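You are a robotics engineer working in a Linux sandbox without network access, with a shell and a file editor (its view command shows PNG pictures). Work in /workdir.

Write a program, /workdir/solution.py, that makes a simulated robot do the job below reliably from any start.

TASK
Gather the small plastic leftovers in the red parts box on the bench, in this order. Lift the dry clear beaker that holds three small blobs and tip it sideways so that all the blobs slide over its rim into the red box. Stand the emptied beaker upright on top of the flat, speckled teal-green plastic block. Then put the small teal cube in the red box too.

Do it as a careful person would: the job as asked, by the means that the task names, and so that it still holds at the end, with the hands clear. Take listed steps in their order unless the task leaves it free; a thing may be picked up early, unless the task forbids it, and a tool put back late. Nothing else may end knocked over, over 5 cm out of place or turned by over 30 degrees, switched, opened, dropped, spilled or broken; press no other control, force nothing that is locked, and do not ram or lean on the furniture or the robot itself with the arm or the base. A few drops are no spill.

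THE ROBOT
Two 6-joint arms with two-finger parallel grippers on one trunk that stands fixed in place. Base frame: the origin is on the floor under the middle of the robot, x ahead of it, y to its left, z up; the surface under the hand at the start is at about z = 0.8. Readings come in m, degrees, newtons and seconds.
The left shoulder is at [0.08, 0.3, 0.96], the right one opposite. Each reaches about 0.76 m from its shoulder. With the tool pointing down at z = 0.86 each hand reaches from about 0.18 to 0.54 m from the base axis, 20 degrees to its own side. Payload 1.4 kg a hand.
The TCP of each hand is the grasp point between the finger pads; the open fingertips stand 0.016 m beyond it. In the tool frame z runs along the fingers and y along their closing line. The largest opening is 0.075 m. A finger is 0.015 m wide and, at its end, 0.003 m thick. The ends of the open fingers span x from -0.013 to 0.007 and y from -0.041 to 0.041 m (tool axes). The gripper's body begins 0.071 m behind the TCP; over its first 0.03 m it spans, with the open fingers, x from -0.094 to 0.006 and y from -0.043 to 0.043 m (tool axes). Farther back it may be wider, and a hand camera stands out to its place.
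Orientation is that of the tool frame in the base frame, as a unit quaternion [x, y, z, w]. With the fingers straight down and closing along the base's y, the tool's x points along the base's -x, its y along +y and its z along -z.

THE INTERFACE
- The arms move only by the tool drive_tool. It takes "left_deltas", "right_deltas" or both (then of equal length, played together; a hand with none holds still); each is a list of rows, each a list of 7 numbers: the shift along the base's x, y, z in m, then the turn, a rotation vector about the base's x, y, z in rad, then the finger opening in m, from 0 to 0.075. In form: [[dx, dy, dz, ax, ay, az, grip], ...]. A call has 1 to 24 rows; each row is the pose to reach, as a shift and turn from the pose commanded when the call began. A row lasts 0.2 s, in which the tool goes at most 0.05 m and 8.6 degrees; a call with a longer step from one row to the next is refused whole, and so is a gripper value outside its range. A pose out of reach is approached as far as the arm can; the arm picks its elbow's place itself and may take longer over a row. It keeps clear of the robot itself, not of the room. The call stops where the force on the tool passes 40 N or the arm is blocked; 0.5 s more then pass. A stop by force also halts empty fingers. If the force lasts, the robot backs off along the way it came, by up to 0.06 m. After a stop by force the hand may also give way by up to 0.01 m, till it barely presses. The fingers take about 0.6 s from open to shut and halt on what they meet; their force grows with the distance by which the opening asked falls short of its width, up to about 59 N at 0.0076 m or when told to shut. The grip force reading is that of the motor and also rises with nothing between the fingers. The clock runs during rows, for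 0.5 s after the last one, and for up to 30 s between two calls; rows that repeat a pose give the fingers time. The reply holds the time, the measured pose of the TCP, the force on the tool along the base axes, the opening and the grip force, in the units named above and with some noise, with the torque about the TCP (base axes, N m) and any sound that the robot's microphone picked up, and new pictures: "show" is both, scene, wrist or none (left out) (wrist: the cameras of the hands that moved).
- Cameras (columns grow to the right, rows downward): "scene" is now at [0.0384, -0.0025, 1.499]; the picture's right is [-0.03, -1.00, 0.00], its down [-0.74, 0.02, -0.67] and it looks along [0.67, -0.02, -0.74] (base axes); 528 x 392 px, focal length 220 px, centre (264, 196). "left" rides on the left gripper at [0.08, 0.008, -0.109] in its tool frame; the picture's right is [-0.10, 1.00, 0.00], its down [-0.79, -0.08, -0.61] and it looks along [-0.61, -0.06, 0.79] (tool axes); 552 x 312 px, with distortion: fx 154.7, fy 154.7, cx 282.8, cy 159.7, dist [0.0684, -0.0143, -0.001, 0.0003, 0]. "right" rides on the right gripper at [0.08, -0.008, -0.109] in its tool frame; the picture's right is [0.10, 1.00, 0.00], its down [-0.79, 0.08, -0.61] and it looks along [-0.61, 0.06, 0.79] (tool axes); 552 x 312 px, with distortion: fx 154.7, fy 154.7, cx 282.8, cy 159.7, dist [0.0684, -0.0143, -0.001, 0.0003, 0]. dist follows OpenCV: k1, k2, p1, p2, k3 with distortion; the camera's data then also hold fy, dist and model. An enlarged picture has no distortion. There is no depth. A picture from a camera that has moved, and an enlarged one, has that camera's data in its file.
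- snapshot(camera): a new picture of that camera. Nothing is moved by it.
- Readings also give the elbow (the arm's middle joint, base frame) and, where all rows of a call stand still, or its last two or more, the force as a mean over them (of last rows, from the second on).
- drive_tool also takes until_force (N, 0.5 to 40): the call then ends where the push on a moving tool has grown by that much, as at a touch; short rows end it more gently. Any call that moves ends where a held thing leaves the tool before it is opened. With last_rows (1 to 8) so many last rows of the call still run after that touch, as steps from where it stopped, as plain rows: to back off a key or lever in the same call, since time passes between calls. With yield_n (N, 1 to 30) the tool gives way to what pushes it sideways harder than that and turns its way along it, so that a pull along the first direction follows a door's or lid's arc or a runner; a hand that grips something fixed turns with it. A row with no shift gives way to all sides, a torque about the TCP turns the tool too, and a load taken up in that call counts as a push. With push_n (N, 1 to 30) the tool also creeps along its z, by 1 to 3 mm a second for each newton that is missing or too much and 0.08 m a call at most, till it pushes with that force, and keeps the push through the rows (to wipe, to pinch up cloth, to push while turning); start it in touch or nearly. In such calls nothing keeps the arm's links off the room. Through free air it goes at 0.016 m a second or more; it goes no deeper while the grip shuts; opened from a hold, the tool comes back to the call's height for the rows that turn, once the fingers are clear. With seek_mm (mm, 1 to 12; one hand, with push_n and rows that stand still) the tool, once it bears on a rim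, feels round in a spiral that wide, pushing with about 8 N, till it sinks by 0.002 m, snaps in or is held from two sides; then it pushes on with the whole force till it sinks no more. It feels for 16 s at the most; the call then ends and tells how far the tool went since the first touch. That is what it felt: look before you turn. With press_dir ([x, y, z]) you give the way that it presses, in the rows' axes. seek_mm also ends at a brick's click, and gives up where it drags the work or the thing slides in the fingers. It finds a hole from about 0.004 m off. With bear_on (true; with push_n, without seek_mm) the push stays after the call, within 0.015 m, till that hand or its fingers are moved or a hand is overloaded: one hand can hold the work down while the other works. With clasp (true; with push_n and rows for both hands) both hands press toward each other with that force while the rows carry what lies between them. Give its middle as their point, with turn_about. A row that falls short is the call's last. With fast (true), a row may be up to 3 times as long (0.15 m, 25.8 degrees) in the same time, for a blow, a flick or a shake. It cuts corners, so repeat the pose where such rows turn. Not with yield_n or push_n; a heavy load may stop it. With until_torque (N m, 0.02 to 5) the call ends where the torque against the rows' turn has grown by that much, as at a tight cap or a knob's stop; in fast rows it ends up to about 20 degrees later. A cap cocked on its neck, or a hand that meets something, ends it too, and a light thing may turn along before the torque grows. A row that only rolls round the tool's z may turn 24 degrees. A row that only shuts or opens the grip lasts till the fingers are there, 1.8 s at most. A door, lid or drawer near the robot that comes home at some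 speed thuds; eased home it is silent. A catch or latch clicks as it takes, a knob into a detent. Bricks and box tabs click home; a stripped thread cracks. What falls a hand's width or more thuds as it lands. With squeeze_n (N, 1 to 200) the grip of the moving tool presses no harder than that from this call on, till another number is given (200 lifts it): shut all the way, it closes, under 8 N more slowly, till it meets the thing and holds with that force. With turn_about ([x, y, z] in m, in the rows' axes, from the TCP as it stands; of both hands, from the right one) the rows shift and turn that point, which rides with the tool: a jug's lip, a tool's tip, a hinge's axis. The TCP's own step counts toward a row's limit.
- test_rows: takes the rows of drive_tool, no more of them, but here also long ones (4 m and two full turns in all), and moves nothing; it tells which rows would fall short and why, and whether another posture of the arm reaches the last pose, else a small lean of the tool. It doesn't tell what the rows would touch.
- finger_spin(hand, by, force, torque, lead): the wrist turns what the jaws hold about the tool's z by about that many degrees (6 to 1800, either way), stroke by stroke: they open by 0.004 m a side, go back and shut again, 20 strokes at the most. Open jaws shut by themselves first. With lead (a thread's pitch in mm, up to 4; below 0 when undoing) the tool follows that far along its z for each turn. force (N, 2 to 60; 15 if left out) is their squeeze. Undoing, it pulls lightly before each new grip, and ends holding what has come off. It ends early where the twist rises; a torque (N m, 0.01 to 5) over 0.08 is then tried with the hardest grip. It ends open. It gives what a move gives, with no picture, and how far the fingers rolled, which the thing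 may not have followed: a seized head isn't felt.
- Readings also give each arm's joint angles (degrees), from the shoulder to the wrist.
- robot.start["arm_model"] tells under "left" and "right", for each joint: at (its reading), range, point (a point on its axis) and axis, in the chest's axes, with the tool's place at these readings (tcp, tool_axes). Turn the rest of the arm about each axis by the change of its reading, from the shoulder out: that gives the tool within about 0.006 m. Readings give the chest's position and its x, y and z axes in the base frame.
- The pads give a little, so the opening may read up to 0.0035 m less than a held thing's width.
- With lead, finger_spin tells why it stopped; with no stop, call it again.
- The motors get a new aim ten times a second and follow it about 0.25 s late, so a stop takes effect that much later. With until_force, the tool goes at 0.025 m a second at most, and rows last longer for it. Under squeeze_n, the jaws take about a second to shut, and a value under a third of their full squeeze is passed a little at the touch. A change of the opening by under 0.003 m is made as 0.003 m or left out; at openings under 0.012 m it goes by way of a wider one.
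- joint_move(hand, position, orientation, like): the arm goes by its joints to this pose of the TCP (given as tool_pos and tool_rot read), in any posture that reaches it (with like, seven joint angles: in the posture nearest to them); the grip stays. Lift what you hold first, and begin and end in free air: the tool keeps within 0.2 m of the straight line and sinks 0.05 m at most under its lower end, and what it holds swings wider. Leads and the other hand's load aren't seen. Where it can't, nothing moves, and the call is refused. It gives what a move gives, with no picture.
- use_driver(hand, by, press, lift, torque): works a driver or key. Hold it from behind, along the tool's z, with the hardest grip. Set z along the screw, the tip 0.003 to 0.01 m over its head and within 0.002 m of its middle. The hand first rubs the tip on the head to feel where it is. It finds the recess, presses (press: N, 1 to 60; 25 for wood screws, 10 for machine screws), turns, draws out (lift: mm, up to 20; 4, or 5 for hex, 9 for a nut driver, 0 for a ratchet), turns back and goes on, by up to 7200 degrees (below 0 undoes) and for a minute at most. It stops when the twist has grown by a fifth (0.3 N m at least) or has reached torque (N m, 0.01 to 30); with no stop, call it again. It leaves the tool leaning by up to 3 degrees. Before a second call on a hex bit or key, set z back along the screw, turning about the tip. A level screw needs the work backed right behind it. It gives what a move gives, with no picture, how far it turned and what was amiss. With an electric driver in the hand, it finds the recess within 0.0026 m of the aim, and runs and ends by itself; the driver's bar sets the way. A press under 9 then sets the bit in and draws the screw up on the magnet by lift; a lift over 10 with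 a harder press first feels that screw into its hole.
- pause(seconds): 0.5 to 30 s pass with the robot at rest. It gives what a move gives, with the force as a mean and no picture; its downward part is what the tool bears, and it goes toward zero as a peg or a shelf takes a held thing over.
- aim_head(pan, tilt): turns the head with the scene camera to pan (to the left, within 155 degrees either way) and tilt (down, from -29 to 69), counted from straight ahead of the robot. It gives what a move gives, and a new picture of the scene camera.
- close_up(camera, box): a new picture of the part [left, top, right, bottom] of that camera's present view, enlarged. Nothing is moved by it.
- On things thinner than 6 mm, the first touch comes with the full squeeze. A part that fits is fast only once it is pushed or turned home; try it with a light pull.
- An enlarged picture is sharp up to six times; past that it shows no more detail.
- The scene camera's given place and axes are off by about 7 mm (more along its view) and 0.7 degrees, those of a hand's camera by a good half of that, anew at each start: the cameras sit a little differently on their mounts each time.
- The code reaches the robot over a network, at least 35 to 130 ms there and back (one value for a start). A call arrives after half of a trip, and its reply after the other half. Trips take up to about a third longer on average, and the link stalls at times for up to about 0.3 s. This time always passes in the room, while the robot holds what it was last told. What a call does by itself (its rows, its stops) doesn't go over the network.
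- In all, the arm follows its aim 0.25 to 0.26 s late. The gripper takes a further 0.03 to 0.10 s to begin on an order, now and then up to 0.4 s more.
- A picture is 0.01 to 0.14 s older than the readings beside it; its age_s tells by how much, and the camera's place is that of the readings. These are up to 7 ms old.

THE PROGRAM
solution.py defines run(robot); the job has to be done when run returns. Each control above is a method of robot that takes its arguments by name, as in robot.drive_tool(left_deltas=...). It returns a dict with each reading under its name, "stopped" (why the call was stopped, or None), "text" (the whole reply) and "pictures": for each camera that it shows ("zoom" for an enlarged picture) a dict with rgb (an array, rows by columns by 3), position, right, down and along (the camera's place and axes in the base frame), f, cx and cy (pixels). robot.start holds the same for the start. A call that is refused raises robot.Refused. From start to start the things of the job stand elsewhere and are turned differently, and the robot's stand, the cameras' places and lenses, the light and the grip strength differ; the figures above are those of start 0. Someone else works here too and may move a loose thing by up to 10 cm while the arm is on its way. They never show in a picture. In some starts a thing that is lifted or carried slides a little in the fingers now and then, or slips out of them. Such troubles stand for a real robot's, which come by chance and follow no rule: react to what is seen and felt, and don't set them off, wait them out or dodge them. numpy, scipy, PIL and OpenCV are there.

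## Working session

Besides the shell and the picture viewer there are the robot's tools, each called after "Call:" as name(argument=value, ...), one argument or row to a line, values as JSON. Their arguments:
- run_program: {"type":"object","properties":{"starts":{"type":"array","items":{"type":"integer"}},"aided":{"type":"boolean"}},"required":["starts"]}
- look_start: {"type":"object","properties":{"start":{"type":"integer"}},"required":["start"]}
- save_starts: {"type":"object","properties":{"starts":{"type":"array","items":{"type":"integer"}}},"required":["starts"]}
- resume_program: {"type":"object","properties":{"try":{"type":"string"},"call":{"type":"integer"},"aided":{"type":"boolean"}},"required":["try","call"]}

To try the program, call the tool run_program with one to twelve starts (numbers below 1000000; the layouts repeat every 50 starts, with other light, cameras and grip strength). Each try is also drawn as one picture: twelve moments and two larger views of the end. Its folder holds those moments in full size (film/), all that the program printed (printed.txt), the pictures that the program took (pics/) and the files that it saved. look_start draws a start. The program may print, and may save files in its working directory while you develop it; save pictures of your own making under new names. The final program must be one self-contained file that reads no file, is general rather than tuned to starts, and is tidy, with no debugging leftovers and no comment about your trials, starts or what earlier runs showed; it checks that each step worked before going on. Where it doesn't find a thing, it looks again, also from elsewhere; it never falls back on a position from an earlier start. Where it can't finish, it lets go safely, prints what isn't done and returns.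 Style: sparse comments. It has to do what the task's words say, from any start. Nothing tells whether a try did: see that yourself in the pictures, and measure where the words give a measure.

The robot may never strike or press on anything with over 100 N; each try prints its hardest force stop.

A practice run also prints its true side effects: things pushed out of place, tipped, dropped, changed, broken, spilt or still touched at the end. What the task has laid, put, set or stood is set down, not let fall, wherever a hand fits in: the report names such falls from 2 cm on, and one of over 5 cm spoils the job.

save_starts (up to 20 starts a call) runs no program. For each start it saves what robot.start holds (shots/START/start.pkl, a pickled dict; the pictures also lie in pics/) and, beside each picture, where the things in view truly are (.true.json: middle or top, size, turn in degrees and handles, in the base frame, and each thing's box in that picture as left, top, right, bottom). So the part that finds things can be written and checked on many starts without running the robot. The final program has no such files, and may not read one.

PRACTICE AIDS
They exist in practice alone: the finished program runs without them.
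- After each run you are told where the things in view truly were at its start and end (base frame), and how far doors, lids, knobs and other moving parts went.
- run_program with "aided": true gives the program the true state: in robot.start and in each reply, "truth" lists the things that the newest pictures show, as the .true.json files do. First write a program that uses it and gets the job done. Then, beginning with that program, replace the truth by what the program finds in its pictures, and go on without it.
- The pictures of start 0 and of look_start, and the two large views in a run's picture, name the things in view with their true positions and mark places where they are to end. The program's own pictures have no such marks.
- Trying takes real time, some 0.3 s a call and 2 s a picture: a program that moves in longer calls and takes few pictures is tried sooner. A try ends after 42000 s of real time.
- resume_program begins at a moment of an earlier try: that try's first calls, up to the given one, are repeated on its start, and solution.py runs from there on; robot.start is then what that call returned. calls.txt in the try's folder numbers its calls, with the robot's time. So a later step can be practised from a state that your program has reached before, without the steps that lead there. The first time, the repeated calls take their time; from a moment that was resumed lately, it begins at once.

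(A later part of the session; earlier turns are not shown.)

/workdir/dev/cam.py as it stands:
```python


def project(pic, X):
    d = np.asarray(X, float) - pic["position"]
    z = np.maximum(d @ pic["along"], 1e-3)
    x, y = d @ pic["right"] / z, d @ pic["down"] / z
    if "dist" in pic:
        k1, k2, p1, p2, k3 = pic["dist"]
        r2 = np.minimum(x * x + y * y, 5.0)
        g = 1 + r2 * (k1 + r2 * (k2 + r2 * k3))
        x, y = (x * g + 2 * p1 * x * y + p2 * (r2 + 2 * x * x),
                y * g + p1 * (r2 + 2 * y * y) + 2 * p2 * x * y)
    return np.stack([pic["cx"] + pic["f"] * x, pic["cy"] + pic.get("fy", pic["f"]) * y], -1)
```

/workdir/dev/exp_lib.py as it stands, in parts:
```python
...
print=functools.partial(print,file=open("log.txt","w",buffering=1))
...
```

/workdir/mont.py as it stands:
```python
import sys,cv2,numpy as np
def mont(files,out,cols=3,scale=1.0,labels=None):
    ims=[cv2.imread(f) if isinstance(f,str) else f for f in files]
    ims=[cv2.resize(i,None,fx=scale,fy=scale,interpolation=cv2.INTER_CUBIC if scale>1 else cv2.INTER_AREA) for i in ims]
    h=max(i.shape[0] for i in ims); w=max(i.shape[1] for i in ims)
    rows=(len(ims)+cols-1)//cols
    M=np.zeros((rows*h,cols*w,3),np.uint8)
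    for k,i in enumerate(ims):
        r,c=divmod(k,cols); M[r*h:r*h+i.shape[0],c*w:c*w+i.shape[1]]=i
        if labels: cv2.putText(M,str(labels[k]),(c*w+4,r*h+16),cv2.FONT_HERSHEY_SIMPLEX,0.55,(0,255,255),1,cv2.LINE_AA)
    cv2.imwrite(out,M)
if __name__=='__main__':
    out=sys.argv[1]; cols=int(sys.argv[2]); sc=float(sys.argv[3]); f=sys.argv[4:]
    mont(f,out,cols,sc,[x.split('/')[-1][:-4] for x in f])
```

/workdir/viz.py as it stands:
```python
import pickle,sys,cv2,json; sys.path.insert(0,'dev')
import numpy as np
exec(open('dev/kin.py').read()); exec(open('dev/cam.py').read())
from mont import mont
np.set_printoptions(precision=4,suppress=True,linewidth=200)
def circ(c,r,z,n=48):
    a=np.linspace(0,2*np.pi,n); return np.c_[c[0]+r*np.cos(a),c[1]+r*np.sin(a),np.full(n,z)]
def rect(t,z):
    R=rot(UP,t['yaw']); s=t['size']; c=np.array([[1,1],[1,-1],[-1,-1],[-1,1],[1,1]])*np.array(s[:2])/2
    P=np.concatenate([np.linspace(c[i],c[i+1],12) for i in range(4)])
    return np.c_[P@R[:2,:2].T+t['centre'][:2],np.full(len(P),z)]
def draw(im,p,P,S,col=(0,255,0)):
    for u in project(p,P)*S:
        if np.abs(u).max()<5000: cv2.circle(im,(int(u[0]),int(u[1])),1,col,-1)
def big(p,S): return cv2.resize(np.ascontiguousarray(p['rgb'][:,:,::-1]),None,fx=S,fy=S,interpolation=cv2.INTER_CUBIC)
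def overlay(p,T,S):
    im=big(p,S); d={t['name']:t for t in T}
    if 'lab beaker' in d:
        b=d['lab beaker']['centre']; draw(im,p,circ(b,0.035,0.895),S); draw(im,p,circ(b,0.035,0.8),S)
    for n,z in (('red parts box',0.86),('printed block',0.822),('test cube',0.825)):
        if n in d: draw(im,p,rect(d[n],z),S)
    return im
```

View /workdir/start0/pics/000_scene.png

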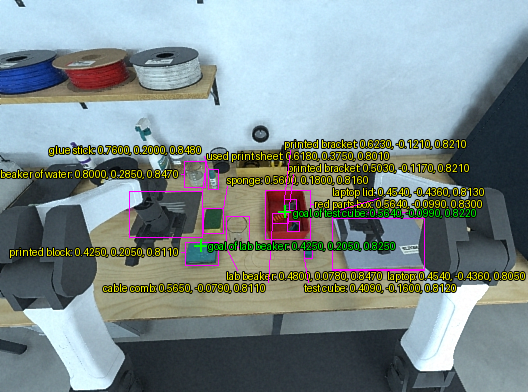

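```bash
cd /workdir && cat tbl.py; python tbl.py | head -60; ls runs runs/005_start2 | head -60
```

```text
import json,glob,pickle,sys
for s in range(0,60):
    try: t=json.load(open(f'shots/{s}/pics/000_scene.true.json'))['things']
    except: continue
    st=pickle.load(open(f'shots/{s}/start.pkl','rb'))
    d={x['name']:x for x in t}
    out=f'{s:2d} '
    for n in ['lab beaker','red parts box','printed block','test cube']:
        if n in d:
            x=d[n]; out+=f"{n[-5:]} {x['centre']} y{x['yaw']:.0f} {x['size']} | "
        else: out+=n+' MISSING | '
    print(out)
    print('     ',[ (x['name'],x['centre'][:2]) for x in t if x['name'] not in ['lab beaker','red parts box','printed block','test cube']], st['head pan, tilt'])
 0 eaker [0.48, 0.078, 0.847] y28 [0.075, 0.071, 0.095] | s box [0.564, -0.099, 0.83] y88 [0.15, 0.2, 0.06] | block [0.425, 0.205, 0.811] y-90 [0.1, 0.07, 0.022] |  cube [0.409, -0.16, 0.812] y172 [0.025, 0.025, 0.025] | 
      [('laptop lid', [0.454, -0.436]), ('laptop', [0.454, -0.436]), ('sponge', [0.56, 0.18]), ('printed bracket', [0.503, -0.117]), ('used print sheet', [0.618, 0.375]), ('cable comb', [0.565, -0.079]), ('printed bracket', [0.623, -0.121]), ('printed pot', [0.655, 0.54]), ('glue stick', [0.76, 0.2]), ('beaker of water', [0.8, 0.285])] [-1.7, 47.8]
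 1 eaker [0.497, -0.002, 0.847] y103 [0.075, 0.071, 0.095] | s box [0.607, -0.244, 0.83] y-71 [0.15, 0.2, 0.06] | block [0.476, 0.119, 0.811] y28 [0.1, 0.07, 0.022] |  cube [0.318, -0.063, 0.812] y94 [0.025, 0.025, 0.025] | 
      [('printed bracket', [0.544, -0.244]), ('cable comb', [0.613, -0.263]), ('laptop lid', [0.504, -0.536]), ('laptop', [0.504, -0.536]), ('printed bracket', [0.657, -0.206]), ('used print sheet', [0.668, 0.275]), ('sponge', [0.61, 0.08]), ('printed pot', [0.705, 0.44]), ('sanding block', [0.61, 0.615]), ('printed gear', [0.778, 0.435])] [-4.9, 60.3]
 2 eaker [0.598, 0.044, 0.847] y-53 [0.075, 0.071, 0.095] | s box [0.527, -0.136, 0.83] y172 [0.15, 0.2, 0.06] | block [0.413, 0.133, 0.811] y-18 [0.1, 0.07, 0.022] |  cube [0.327, -0.119, 0.812] y-131 [0.025, 0.025, 0.025] | 
      [('laptop lid', [0.504, -0.436]), ('laptop', [0.504, -0.436]), ('printed bracket', [0.539, -0.198]), ('cable comb', [0.507, -0.133]), ('sponge', [0.61, 0.18]), ('printed bracket', [0.555, -0.079]), ('used print sheet', [0.668, 0.375]), ('glue stick', [0.81, 0.2])] [0.3, 57.0]
 3 eaker [0.636, 0.125, 0.847] y-30 [0.075, 0.071, 0.095] | s box [0.524, -0.068, 0.83] y-166 [0.15, 0.2, 0.06] | block [0.444, 0.265, 0.811] y89 [0.1, 0.07, 0.022] |  cube [0.376, -0.002, 0.812] y-93 [0.025, 0.025, 0.025] | 
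      [('laptop lid', [0.504, -0.386]), ('laptop', [0.504, -0.386]), ('sponge', [0.61, 0.23]), ('printed bracket', [0.558, -0.121]), ('cable comb', [0.505, -0.073]), ('used print sheet', [0.668, 0.425]), ('printed bracket', [0.529, -0.005]), ('glue stick', [0.81, 0.25]), ('printed pot', [0.705, 0.59])] [-8.5, 53.7]
 4 eaker [0.44, 0.171, 0.847] y103 [0.075, 0.071, 0.095] | s box [0.548, -0.063, 0.83] y169 [0.15, 0.2, 0.06] | block [0.309, 0.103, 0.811] y-41 [0.1, 0.07, 0.022] |  cube [0.272, -0.062, 0.812] y18 [0.025, 0.025, 0.025] | 
      [('laptop lid', [0.454, -0.386]), ('laptop', [0.454, -0.386]), ('sponge', [0.56, 0.23]), ('printed bracket', [0.556, -0.126]), ('used print sheet', [0.618, 0.425]), ('cable comb', [0.528, -0.059]), ('printed bracket', [0.579, -0.008]), ('glue stick', [0.76, 0.25]), ('printed pot', [0.655, 0.59]), ('beaker of water', [0.8, 0.335]), ('printed gear', [0.728, 0.585])] [17.4, 55.8]
 5 eaker [0.578, 0.048, 0.847] y-33 [0.075, 0.071, 0.095] | s box [0.635, -0.149, 0.83] y116 [0.15, 0.2, 0.06] | block [0.423, 0.222, 0.811] y-113 [0.1, 0.07, 0.022] |  cube [0.398, -0.156, 0.812] y-63 [0.025, 0.025, 0.025] | 
      [('laptop lid', [0.504, -0.436]), ('laptop', [0.504, -0.436]), ('printed bracket', [0.59, -0.193]), ('sponge', [0.61, 0.18]), ('cable comb', [0.626, -0.131]), ('used print sheet', [0.668, 0.375]), ('printed bracket', [0.698, -0.141]), ('printed pot', [0.705, 0.54]), ('glue stick', [0.81, 0.2])] [-6.8, 50.4]
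 6 eaker [0.532, 0.127, 0.847] y136 [0.075, 0.071, 0.095] | s box [0.547, -0.072, 0.83] y89 [0.15, 0.2, 0.06] | block [0.369, 0.167, 0.811] y-128 [0.1, 0.07, 0.022] |  cube [0.323, 0.077, 0.812] y72 [0.025, 0.025, 0.025] | 
      [('laptop lid', [0.504, -0.386]), ('laptop', [0.504, -0.386]), ('printed bracket', [0.487, -0.091]), ('sponge', [0.61, 0.23]), ('printed bracket', [0.607, -0.093]), ('cable comb', [0.547, -0.052]), ('used print sheet', [0.668, 0.425]), ('glue stick', [0.81, 0.25]), ('printed pot', [0.705, 0.59])] [-11.6, 58.8]
 7 eaker [0.511, -0.024, 0.847] y-91 [0.075, 0.071, 0.095] | s box [0.546, -0.178, 0.83] y94 [0.15, 0.2, 0.06] | block [0.368, 0.026, 0.811] y-1 [0.1, 0.07, 0.022] |  cube [0.362, -0.166, 0.812] y-65 [0.025, 0.025, 0.025] | 
      [('printed bracket', [0.487, -0.202]), ('laptop lid', [0.454, -0.486]), ('laptop', [0.454, -0.486]), ('cable comb', [0.545, -0.158]), ('used print sheet', [0.618, 0.325]), ('printed bracket', [0.607, -0.194]), ('sponge', [0.56, 0.13]), ('printed pot', [0.655, 0.49]), ('glue stick', [0.76, 0.15]), ('sanding block', [0.56, 0.665]), ('beaker of water', [0.8, 0.235]), ('small pliers', [0.817, -0.141])] [6.3, 54.1]
 8 eaker [0.623, 0.111, 0.847] y14 [0.075, 0.071, 0.095] | s box [0.619, -0.048, 0.83] y91 [0.15, 0.2, 0.06] | block [0.427, 0.11, 0.811] y36 [0.1, 0.07, 0.022] |  cube [0.47, -0.119, 0.812] y-149 [0.025, 0.025, 0.025] | 
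      [('laptop lid', [0.554, -0.386]), ('laptop', [0.554, -0.386]), ('sponge', [0.66, 0.23]), ('printed bracket', [0.559, -0.069]), ('used print sheet', [0.718, 0.425]), ('cable comb', [0.619, -0.028]), ('printed bracket', [0.679, -0.067])] [-9.8, 48.9]
 9 eaker [0.675, 0.006, 0.847] y134 [0.075, 0.071, 0.095] | s box [0.672, -0.202, 0.83] y-7 [0.15, 0.2, 0.06] | block [0.428, 0.178, 0.811] y115 [0.1, 0.07, 0.022] |  cube [0.434, -0.076, 0.812] y42 [0.025, 0.025, 0.025] | 
      [('laptop lid', [0.504, -0.486]), ('laptop', [0.504, -0.486]), ('printed bracket', [0.645, -0.259]), ('sponge', [0.61, 0.13]), ('used print sheet', [0.668, 0.325]), ('printed bracket', [0.659, -0.14]), ('cable comb', [0.692, -0.204]), ('sanding block', [0.61, 0.665]), ('printed gear', [0.778, 0.485]), ('glue stick', [0.81, 0.15])] [-14.8, 44.6]
10 eaker [0.703, 0.119, 0.847] y-152 [0.075, 0.071, 0.095] | s box [0.673, -0.088, 0.83] y-47 [0.15, 0.2, 0.06] | block [0.447, 0.085, 0.811] y-33 [0.1, 0.07, 0.022] |  cube [0.345, 0.028, 0.812] y-69 [0.025, 0.025, 0.025] | 
      [('laptop lid', [0.554, -0.386]), ('laptop', [0.554, -0.386]), ('sponge', [0.66, 0.23]), ('printed bracket', [0.615, -0.114]), ('used print sheet', [0.718, 0.425]), ('cable comb', [0.687, -0.103]), ('printed bracket', [0.703, -0.032])] [10.2, 52.4]
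11 eaker [0.591, 0.076, 0.847] y-63 [0.075, 0.071, 0.095] | s box [0.687, -0.066, 0.83] y92 [0.15, 0.2, 0.06] | block [0.379, 0.096, 0.811] y-42 [0.1, 0.07, 0.022] |  cube [0.523, -0.068, 0.812] y-167 [0.025, 0.025, 0.025] | 
      [('laptop lid', [0.554, -0.386]), ('laptop', [0.554, -0.386]), ('sponge', [0.66, 0.23]), ('printed bracket', [0.628, -0.088]), ('used print sheet', [0.718, 0.425]), ('cable comb', [0.686, -0.046]), ('printed bracket', [0.748, -0.084])] [12.2, 48.7]
12 eaker [0.533, 0.044, 0.847] y120 [0.075, 0.071, 0.095] | s box [0.634, -0.141, 0.83] y-68 [0.15, 0.2, 0.06] | block [0.289, 0.142, 0.811] y102 [0.1, 0.07, 0.022] |  cube [0.319, -0.182, 0.812] y-139 [0.025, 0.025, 0.025] | 
      [('laptop lid', [0.454, -0.436]), ('laptop', [0.454, -0.436]), ('sponge', [0.56, 0.18]), ('printed bracket', [0.571, -0.145]), ('used print sheet', [0.618, 0.375]), ('cable comb', [0.642, -0.16]), ('printed bracket', [0.682, -0.1]), ('printed pot', [0.655, 0.54]), ('glue stick', [0.76, 0.2]), ('beaker of water', [0.8, 0.285]), ('printed gear', [0.728, 0.535])] [-4.2, 62.3]
13 eaker [0.582, 0.109, 0.847] y-142 [0.075, 0.071, 0.095] | s box [0.5, -0.068, 0.83] y-92 [0.15, 0.2, 0.06] | block [0.397, 0.24, 0.811] y32 [0.1, 0.07, 0.022] |  cube [0.363, 0.019, 0.812] y-137 [0.025, 0.025, 0.025] | 
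      [('laptop lid', [0.454, -0.386]), ('laptop', [0.454, -0.386]), ('sponge', [0.56, 0.23]), ('cable comb', [0.499, -0.088]), ('used print sheet', [0.618, 0.425]), ('printed bracket', [0.441, -0.046]), ('printed bracket', [0.561, -0.05]), ('glue stick', [0.76, 0.25]), ('printed pot', [0.655, 0.59]), ('beaker of water', [0.8, 0.335]), ('printed gear', [0.728, 0.585])] [16.9, 55.6]
14 eaker [0.464, -0.016, 0.847] y-11 [0.075, 0.071, 0.095] | s box [0.475, -0.178, 0.83] y81 [0.15, 0.2, 0.06] | block [0.436, 0.206, 0.811] y88 [0.1, 0.07, 0.022] |  cube [0.373, 0.022, 0.812] y-170 [0.025, 0.025, 0.025] | 
      [('printed bracket', [0.413, -0.188]), ('laptop lid', [0.454, -0.436]), ('laptop', [0.454, -0.436]), ('printed bracket', [0.531, -0.207]), ('cable comb', [0.478, -0.158]), ('sponge', [0.56, 0.18]), ('used print sheet', [0.618, 0.375]), ('printed pot', [0.655, 0.54]), ('glue stick', [0.76, 0.2]), ('beaker of water', [0.8, 0.285]), ('printed gear', [0.728, 0.535]), ('sanding block', [0.56, 0.715])] [6.8, 60.3]
15 eaker [0.654, 0.04, 0.847] y-18 [0.075, 0.071, 0.095] | s box [0.578, -0.185, 0.83] y17 [0.15, 0.2, 0.06] | block [0.385, 0.069, 0.811] y-64 [0.1, 0.07, 0.022] |  cube [0.353, -0.147, 0.812] y-61 [0.025, 0.025, 0.025] | 
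      [('printed bracket', [0.576, -0.248]), ('printed bracket', [0.542, -0.133]), ('cable comb', [0.597, -0.179]), ('laptop lid', [0.554, -0.486]), ('laptop', [0.554, -0.486]), ('sponge', [0.66, 0.13]), ('used print sheet', [0.718, 0.325]), ('printed pot', [0.755, 0.49])] [-13.4, 60.2]
16 eaker [0.692, 0.016, 0.847] y-169 [0.075, 0.071, 0.095] | s box [0.511, -0.173, 0.83] y-79 [0.15, 0.2, 0.06] | block [0.431, 0.22, 0.811] y16 [0.1, 0.07, 0.022] |  cube [0.377, 0.02, 0.812] y-153 [0.025, 0.025, 0.025] | 
      [('printed bracket', [0.448, -0.165]), ('cable comb', [0.515, -0.193]), ('laptop lid', [0.504, -0.436]), ('laptop', [0.504, -0.436]), ('printed bracket', [0.566, -0.142]), ('sponge', [0.61, 0.18]), ('used print sheet', [0.668, 0.375]), ('printed pot', [0.705, 0.54]), ('glue stick', [0.81, 0.2])] [12.9, 56.9]
17 eaker [0.489, 0.065, 0.847] y-144 [0.075, 0.071, 0.095] | s box [0.584, -0.103, 0.83] y180 [0.15, 0.2, 0.06] | block [0.322, 0.115, 0.811] y-10 [0.1, 0.07, 0.022] |  cube [0.29, -0.041, 0.812] y-102 [0.025, 0.025, 0.025] | 
      [('laptop lid', [0.454, -0.436]), ('laptop', [0.454, -0.436]), ('sponge', [0.56, 0.18]), ('used print sheet', [0.618, 0.375]), ('printed bracket', [0.604, -0.163]), ('cable comb', [0.564, -0.103]), ('printed bracket', [0.604, -0.043]), ('printed pot', [0.655, 0.54]), ('glue stick', [0.76, 0.2]), ('beaker of water', [0.8, 0.285]), ('printed gear', [0.728, 0.535]), ('sanding block', [0.56, 0.715])] [2.6, 63.4]
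18 eaker [0.653, -0.02, 0.847] y5 [0.075, 0.071, 0.095] | s box [0.643, -0.21, 0.83] y-179 [0.15, 0.2, 0.06] | block [0.489, 0.156, 0.811] y-100 [0.1, 0.07, 0.022] |  cube [0.341, -0.174, 0.812] y35 [0.025, 0.025, 0.025] | 
      [('laptop lid', [0.504, -0.486]), ('laptop', [0.504, -0.486]), ('cable comb', [0.623, -0.21]), ('sponge', [0.61, 0.13]), ('printed bracket', [0.664, -0.27]), ('used print sheet', [0.668, 0.325]), ('printed bracket', [0.662, -0.15]), ('printed pot', [0.705, 0.49]), ('sanding block', [0.61, 0.665]), ('printed gear', [0.778, 0.485]), ('glue stick', [0.81, 0.15])] [5.1, 51.8]
19 eaker [0.581, -0.019, 0.847] y-162 [0.075, 0.071, 0.095] | s box [0.606, -0.19, 0.83] y99 [0.15, 0.2, 0.06] | block [0.458, 0.162, 0.811] y102 [0.1, 0.07, 0.022] |  cube [0.455, -0.197, 0.812] y-86 [0.025, 0.025, 0.025] | 
      [('printed bracket', [0.55, -0.219]), ('laptop lid', [0.554, -0.486]), ('laptop', [0.554, -0.486]), ('cable comb', [0.603, -0.17]), ('printed bracket', [0.668, -0.201]), ('sponge', [0.66, 0.13]), ('used print sheet', [0.718, 0.325]), ('printed pot', [0.755, 0.49])] [-0.9, 54.5]
20 eaker [0.556, 0.109, 0.847] y28 [0.075, 0.071, 0.095] | s box [0.595, -0.077, 0.83] y-88 [0.15, 0.2, 0.06] | block [0.425, 0.118, 0.811] y-178 [0.1, 0.07, 0.022] |  cube [0.465, -0.064, 0.812] y-14 [0.025, 0.025, 0.025] | 
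      [('laptop lid', [0.604, -0.336]), ('laptop', [0.604, -0.336]), ('printed bracket', [0.534, -0.059]), ('cable comb', [0.596, -0.097]), ('sponge', [0.71, 0.28]), ('printed bracket', [0.654, -0.055]), ('used print sheet', [0.768, 0.475])] [2.5, 53.5]
21 eaker [0.649, 0.078, 0.847] y-137 [0.075, 0.071, 0.095] | s box [0.541, -0.132, 0.83] y172 [0.15, 0.2, 0.06] | block [0.441, 0.061, 0.811] y-77 [0.1, 0.07, 0.022] |  cube [0.362, -0.154, 0.812] y76 [0.025, 0.025, 0.025] | 
      [('laptop lid', [0.504, -0.436]), ('laptop', [0.504, -0.436]), ('printed bracket', [0.552, -0.194]), ('cable comb', [0.521, -0.129]), ('sponge', [0.61, 0.18]), ('used print sheet', [0.668, 0.375]), ('printed bracket', [0.569, -0.075]), ('printed pot', [0.705, 0.54]), ('glue stick', [0.81, 0.2])] [9.0, 48.1]
22 eaker [0.476, 0.061, 0.847] y-150 [0.075, 0.071, 0.095] | s box [0.675, -0.149, 0.83] y-8 [0.15, 0.2, 0.06] | block [0.416, 0.176, 0.811] y-166 [0.1, 0.07, 0.022] |  cube [0.469, -0.021, 0.812] y-9 [0.025, 0.025, 0.025] | 
      [('laptop lid', [0.504, -0.436]), ('laptop', [0.504, -0.436]), ('sponge', [0.61, 0.18]), ('printed bracket', [0.647, -0.206]), ('used print sheet', [0.668, 0.375]), ('printed bracket', [0.663, -0.087]), ('cable comb', [0.695, -0.152]), ('printed pot', [0.705, 0.54]), ('glue stick', [0.81, 0.2])] [-6.4, 44.1]
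23 eaker [0.535, -0.076, 0.847] y21 [0.075, 0.071, 0.095] | s box [0.461, -0.239, 0.83] y87 [0.15, 0.2, 0.06] | block [0.399, 0.041, 0.811] y-107 [0.1, 0.07, 0.022] |  cube [0.293, -0.056, 0.812] y174 [0.025, 0.025, 0.025] | 
      [('printed bracket', [0.4, -0.256]), ('cable comb', [0.462, -0.219]), ('printed bracket', [0.52, -0.262]), ('laptop lid', [0.454, -0.486]), ('laptop', [0.454, -0.486]), ('used print sheet', [0.618, 0.325]), ('sponge', [0.56, 0.13]), ('printed pot', [0.655, 0.49]), ('printed gear', [0.728, 0.485]), ('glue stick', [0.76, 0.15]), ('sanding block', [0.56, 0.665]), ('beaker of water', [0.8, 0.235])] [-18.6, 56.3]
24 eaker [0.656, 0.003, 0.847] y176 [0.075, 0.071, 0.095] | s box [0.543, -0.16, 0.83] y-84 [0.15, 0.2, 0.06] | block [0.416, 0.247, 0.811] y28 [0.1, 0.07, 0.022] |  cube [0.326, 0.025, 0.812] y-100 [0.025, 0.025, 0.025] | 
      [('laptop lid', [0.504, -0.436]), ('laptop', [0.504, -0.436]), ('printed bracket', [0.481, -0.146]), ('cable comb', [0.545, -0.18]), ('sponge', [0.61, 0.18]), ('printed bracket', [0.601, -0.134]), ('used print sheet', [0.668, 0.375]), ('printed pot', [0.705, 0.54]), ('glue stick', [0.81, 0.2])] [2.7, 57.2]
25 eaker [0.634, 0.062, 0.847] y68 [0.075, 0.071, 0.095] | s box [0.646, -0.155, 0.83] y1 [0.15, 0.2, 0.06] | block [0.357, 0.23, 0.811] y108 [0.1, 0.07, 0.022] |  cube [0.511, -0.133, 0.812] y-89 [0.025, 0.025, 0.025] | 
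      [('laptop lid', [0.504, -0.436]), ('laptop', [0.504, -0.436]), ('printed bracket', [0.627, -0.215]), ('sponge', [0.61, 0.18]), ('used print sheet', [0.668, 0.375]), ('printed bracket', [0.625, -0.095]), ('cable comb', [0.666, -0.155]), ('printed pot', [0.705, 0.54]), ('glue stick', [0.81, 0.2])] [-4.9, 53.2]
26 eaker [0.574, 0.064, 0.847] y124 [0.075, 0.071, 0.095] | s box [0.596, -0.111, 0.83] y-94 [0.15, 0.2, 0.06] | block [0.362, 0.046, 0.811] y-62 [0.1, 0.07, 0.022] |  cube [0.384, -0.095, 0.812] y145 [0.025, 0.025, 0.025] | 
      [('laptop lid', [0.454, -0.436]), ('laptop', [0.454, -0.436]), ('sponge', [0.56, 0.18]), ('used print sheet', [0.618, 0.375]), ('cable comb', [0.595, -0.131]), ('printed bracket', [0.538, -0.087]), ('printed bracket', [0.657, -0.095]), ('printed pot', [0.655, 0.54]), ('glue stick', [0.76, 0.2]), ('beaker of water', [0.8, 0.285]), ('printed gear', [0.728, 0.535])] [17.4, 60.7]
27 eaker [0.574, 0.059, 0.847] y-50 [0.075, 0.071, 0.095] | s box [0.462, -0.119, 0.83] y89 [0.15, 0.2, 0.06] | block [0.326, 0.188, 0.811] y-64 [0.1, 0.07, 0.022] |  cube [0.328, 0.017, 0.812] y-128 [0.025, 0.025, 0.025] | 
      [('laptop lid', [0.454, -0.436]), ('laptop', [0.454, -0.436]), ('printed bracket', [0.402, -0.138]), ('printed bracket', [0.522, -0.14]), ('sponge', [0.56, 0.18]), ('cable comb', [0.462, -0.099]), ('used print sheet', [0.618, 0.375]), ('printed pot', [0.655, 0.54]), ('glue stick', [0.76, 0.2]), ('beaker of water', [0.8, 0.285]), ('printed gear', [0.728, 0.535])] [18.6, 59.3]
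28 eaker [0.71, 0.012, 0.847] y-115 [0.075, 0.071, 0.095] | s box [0.671, -0.186, 0.83] y-13 [0.15, 0.2, 0.06] | block [0.476, 0.074, 0.811] y117 [0.1, 0.07, 0.022] |  cube [0.439, -0.139, 0.812] y112 [0.025, 0.025, 0.025] | 
      [('printed bracket', [0.638, -0.24]), ('laptop lid', [0.554, -0.486]), ('laptop', [0.554, -0.486]), ('printed bracket', [0.665, -0.123]), ('cable comb', [0.69, -0.191]), ('sponge', [0.66, 0.13]), ('used print sheet', [0.718, 0.325]), ('printed pot', [0.755, 0.49])] [4.7, 55.6]
29 eaker [0.595, 0.061, 0.847] y-92 [0.075, 0.071, 0.095] | s box [0.585, -0.135, 0.83] y162 [0.15, 0.2, 0.06] | block [0.472, 0.146, 0.811] y-102 [0.1, 0.07, 0.022] |  cube [0.439, -0.193, 0.812] y148 [0.025, 0.025, 0.025] | 
      [('laptop lid', [0.504, -0.436]), ('laptop', [0.504, -0.436]), ('printed bracket', [0.585, -0.198]), ('cable comb', [0.566, -0.129]), ('sponge', [0.61, 0.18]), ('used print sheet', [0.668, 0.375]), ('printed bracket', [0.623, -0.084]), ('printed pot', [0.705, 0.54]), ('glue stick', [0.81, 0.2])] [5.5, 59.0]
runs:
003_start0
004_start2
005_start2
005_start21
005_start8
006_start2
007_start2
008_start2

runs/005_start2:
calls.txt
film
film.png
log.pkl
pics
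printed.txt
solution.py
```

```bash
cd /workdir && cat > t4.py <<'E'
from viz import *
L=pickle.load(open('runs/004_start2/log.pkl','rb'))
print([(i,l['tag'],l['pic']['rgb'].shape) for i,l in enumerate(L)])
L2=pickle.load(open('runs/005_start2/log.pkl','rb'))
ims=[big(L[i]['pic'],1) for i in range(4,10)]+[big(L2[i]['pic'],1) for i in (1,2,3)]
mont(ims,'v/a.png',3,1.0)
print(L[5]['read'])
print({k:v for k,v in L[5]['pic'].items() if k!='rgb'})
E
python t4.py; cat runs/005_start2/calls.txt | head -20
```

```text
[(0, 'shape', (392, 528, 3)), (1, 'shape', (392, 528, 3)), (2, 'shape', (392, 528, 3)), (3, 'shape', (392, 528, 3)), (4, 'hand', (312, 552, 3)), (5, 'hand', (312, 552, 3)), (6, 'hand', (312, 552, 3)), (7, 'hand', (312, 552, 3)), (8, 'hand', (312, 552, 3)), (9, 'handzoom', (315, 552, 3)), (10, 'near', (392, 528, 3))]
{'stopped': None, 'time_s': 17.7, 'left_tool_pos': [0.5437, 0.0717, 0.9888], 'left_tool_rot': [0.215, 0.861, -0.112, 0.447], 'left_wrist_force': [-4.7, 2.0, -1.4], 'left_ft_torque': [-0.06, -0.04, -0.01], 'left_finger_gap': 0.075, 'left_grasp_force': 0.1, 'left_joint angles': [24.5, 21.1, 0.0, 92.6, 11.4, 87.0, -2.0], 'left_elbow': [0.165, 0.2521, 1.2061], 'right_tool_pos': [0.3975, -0.3014, 0.8846], 'right_tool_rot': [0.001, 1.0, 0.002, 0.001], 'right_wrist_force': [0.0, 0.1, 0.1], 'right_ft_torque': [-0.01, 0.01, 0.02], 'right_finger_gap': 0.075, 'right_grasp_force': 0.1, 'right_joint angles': [-0.3, 26.8, 0.0, 93.3, 59.8, 89.7, -0.3], 'right_elbow': [0.1992, -0.3012, 1.196], "left joints allow a turn about the tool's z of": [110.0, -120.0], 'chest position': [-0.0, 0.0001, 0.96], 'chest axes': [[1.0, 0.0, 0.0], [0.0, 1.0, 0.0], [0.0, 0.0, 1.0]], 'head pan, tilt': [0.3, 57.0], 'truth': [{'name': 'lab beaker', 'centre': [0.598, 0.044, 0.847], 'size':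 [0.075, 0.071, 0.095], 'yaw': -53.0, 'tilt': 0, 'foot_top_z': [0.8, 0.895]}, {'name': 'red parts box', 'centre': [0.527, -0.136, 0.83], 'size': [0.15, 0.2, 0.06], 'yaw': 172.0, 'tilt': 0, 'foot_top_z': [0.8, 0.86]}, {'name': 'printed block', 'centre': [0.413, 0.133, 0.811], 'size': [0.1, 0.07, 0.022], 'yaw': -18.0, 'tilt': 0, 'foot_top_z': [0.8, 0.822]}, {'name': 'test cube', 'centre': [0.327, -0.119, 0.812], 'size': [0.025, 0.025, 0.025], 'yaw': -131.0, 'tilt': 0, 'foot_top_z': [0.8, 0.825]}, {'name': 'laptop lid', 'centre': [0.504, -0.436, 0.813], 'handles': [[0.395, -0.436, 0.813]], 'moves': 'turns', 'axis': [0.0, 1.0, 0.0], 'pivot': [0.612, -0.436, 0.812], 'now': -0.0, 'shut_open': [0.0, 125.0]}, {'name': 'laptop', 'centre': [0.504, -0.436, 0.805], 'size': [0.31, 0.218, 0.01], 'yaw': -90.0, 'tilt': 0, 'foot_top_z': [0.8, 0.81]}, {'name': 'printed bracket', 'centre': [0.539, -0.198, 0.821], 'size': [0.044, 0.028, 0.036], 'yaw': -138.0, 'tilt': 0, 'foot_top_z': [0.803, 0.839]}, {'name': 'cable comb', 'centre': [0.507, -0.133, 0.811], 'size': [0.06, 0.018, 0.016], 'yaw': -163.0, 'tilt': 0, 'foot_top_z': [0.803, 0.819]}, {'name': 'sponge', 'centre': [0.61, 0.18, 0.816], 'corners': [[0.655, 0.15, 0.829], [0.655, 0.21, 0.803], [0.565, 0.21, 0.803], [0.565, 0.15, 0.803]], 'top_z': 0.832}, {'name': 'printed bracket', 'centre': [0.555, -0.079, 0.821], 'size': [0.044, 0.028, 0.036], 'yaw': 172.0, 'tilt': 0, 'foot_top_z': [0.803, 0.839]}, {'name': 'glue stick', 'centre': [0.81, 0.2, 0.848], 'size': [0.025, 0.024, 0.097], 'yaw': -90.0, 'tilt': 0, 'foot_top_z': [0.8, 0.897]}, {'name': 'pliers handle', 'centre': [0.867, -0.069, 0.876], 'moves': 'turns', 'axis': [-1.0, 0.0, 0.0], 'pivot': [0.867, -0.082, 0.84], 'now': 0.0, 'shut_open': [0.0, 28.0]}, {'name': 'used print sheet', 'centre':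 [0.668, 0.375, 0.801], 'size': [0.245, 0.234, 0.002], 'yaw': -90.0, 'tilt': 0, 'foot_top_z': [0.8, 0.802]}, {'name': 'small pliers', 'centre': [0.867, -0.091, 0.86], 'size': [0.033, 0.012, 0.113], 'yaw': -90.0, 'tilt': 0, 'foot_top_z': [0.804, 0.917]}, {'name': 'beaker of water', 'centre': [0.85, 0.285, 0.847], 'size': [0.075, 0.071, 0.095], 'yaw': -90.0, 'tilt': 0, 'foot_top_z': [0.8, 0.895]}, {'name': 'short coiled lead', 'centre': [0.927, 0.032, 0.826], 'size': [0.08, 0.08, 0.015], 'yaw': -20.0, 'tilt': 0, 'foot_top_z': [0.819, 0.834]}]}
{'position': array([0.4262, 0.1428, 0.9872]), 'right': array([0.518 , 0.8518, 0.079 ]), 'down': array([-0.0859, -0.0401,  0.9955]), 'along': array([ 0.8511, -0.5224,  0.0524]), 'f': 154.7, 'cx': 282.8, 'cy': 159.7, 'fy': 154.7, 'dist': array([ 0.0684, -0.0143, -0.001 ,  0.0003,  0.    ]), 'model': 'radial', 'age_s': 0.037}
1 1.4 s drive_tool
2 3.2 s drive_tool
3 4.6 s drive_tool
4 6.4 s drive_tool
5 6.6 s snapshot
6 6.7 s close_up
7 6.8 s close_up
8 6.9 s close_up
9 7.0 s close_up
10 7.1 s close_up
11 9.8 s drive_tool
12 9.9 s snapshot
13 11.6 s drive_tool
14 11.7 s snapshot
15 13.1 s drive_tool
16 13.2 s snapshot
17 14.8 s drive_tool
18 14.9 s snapshot
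19 16.8 s drive_tool
20 17.1 s snapshot
```

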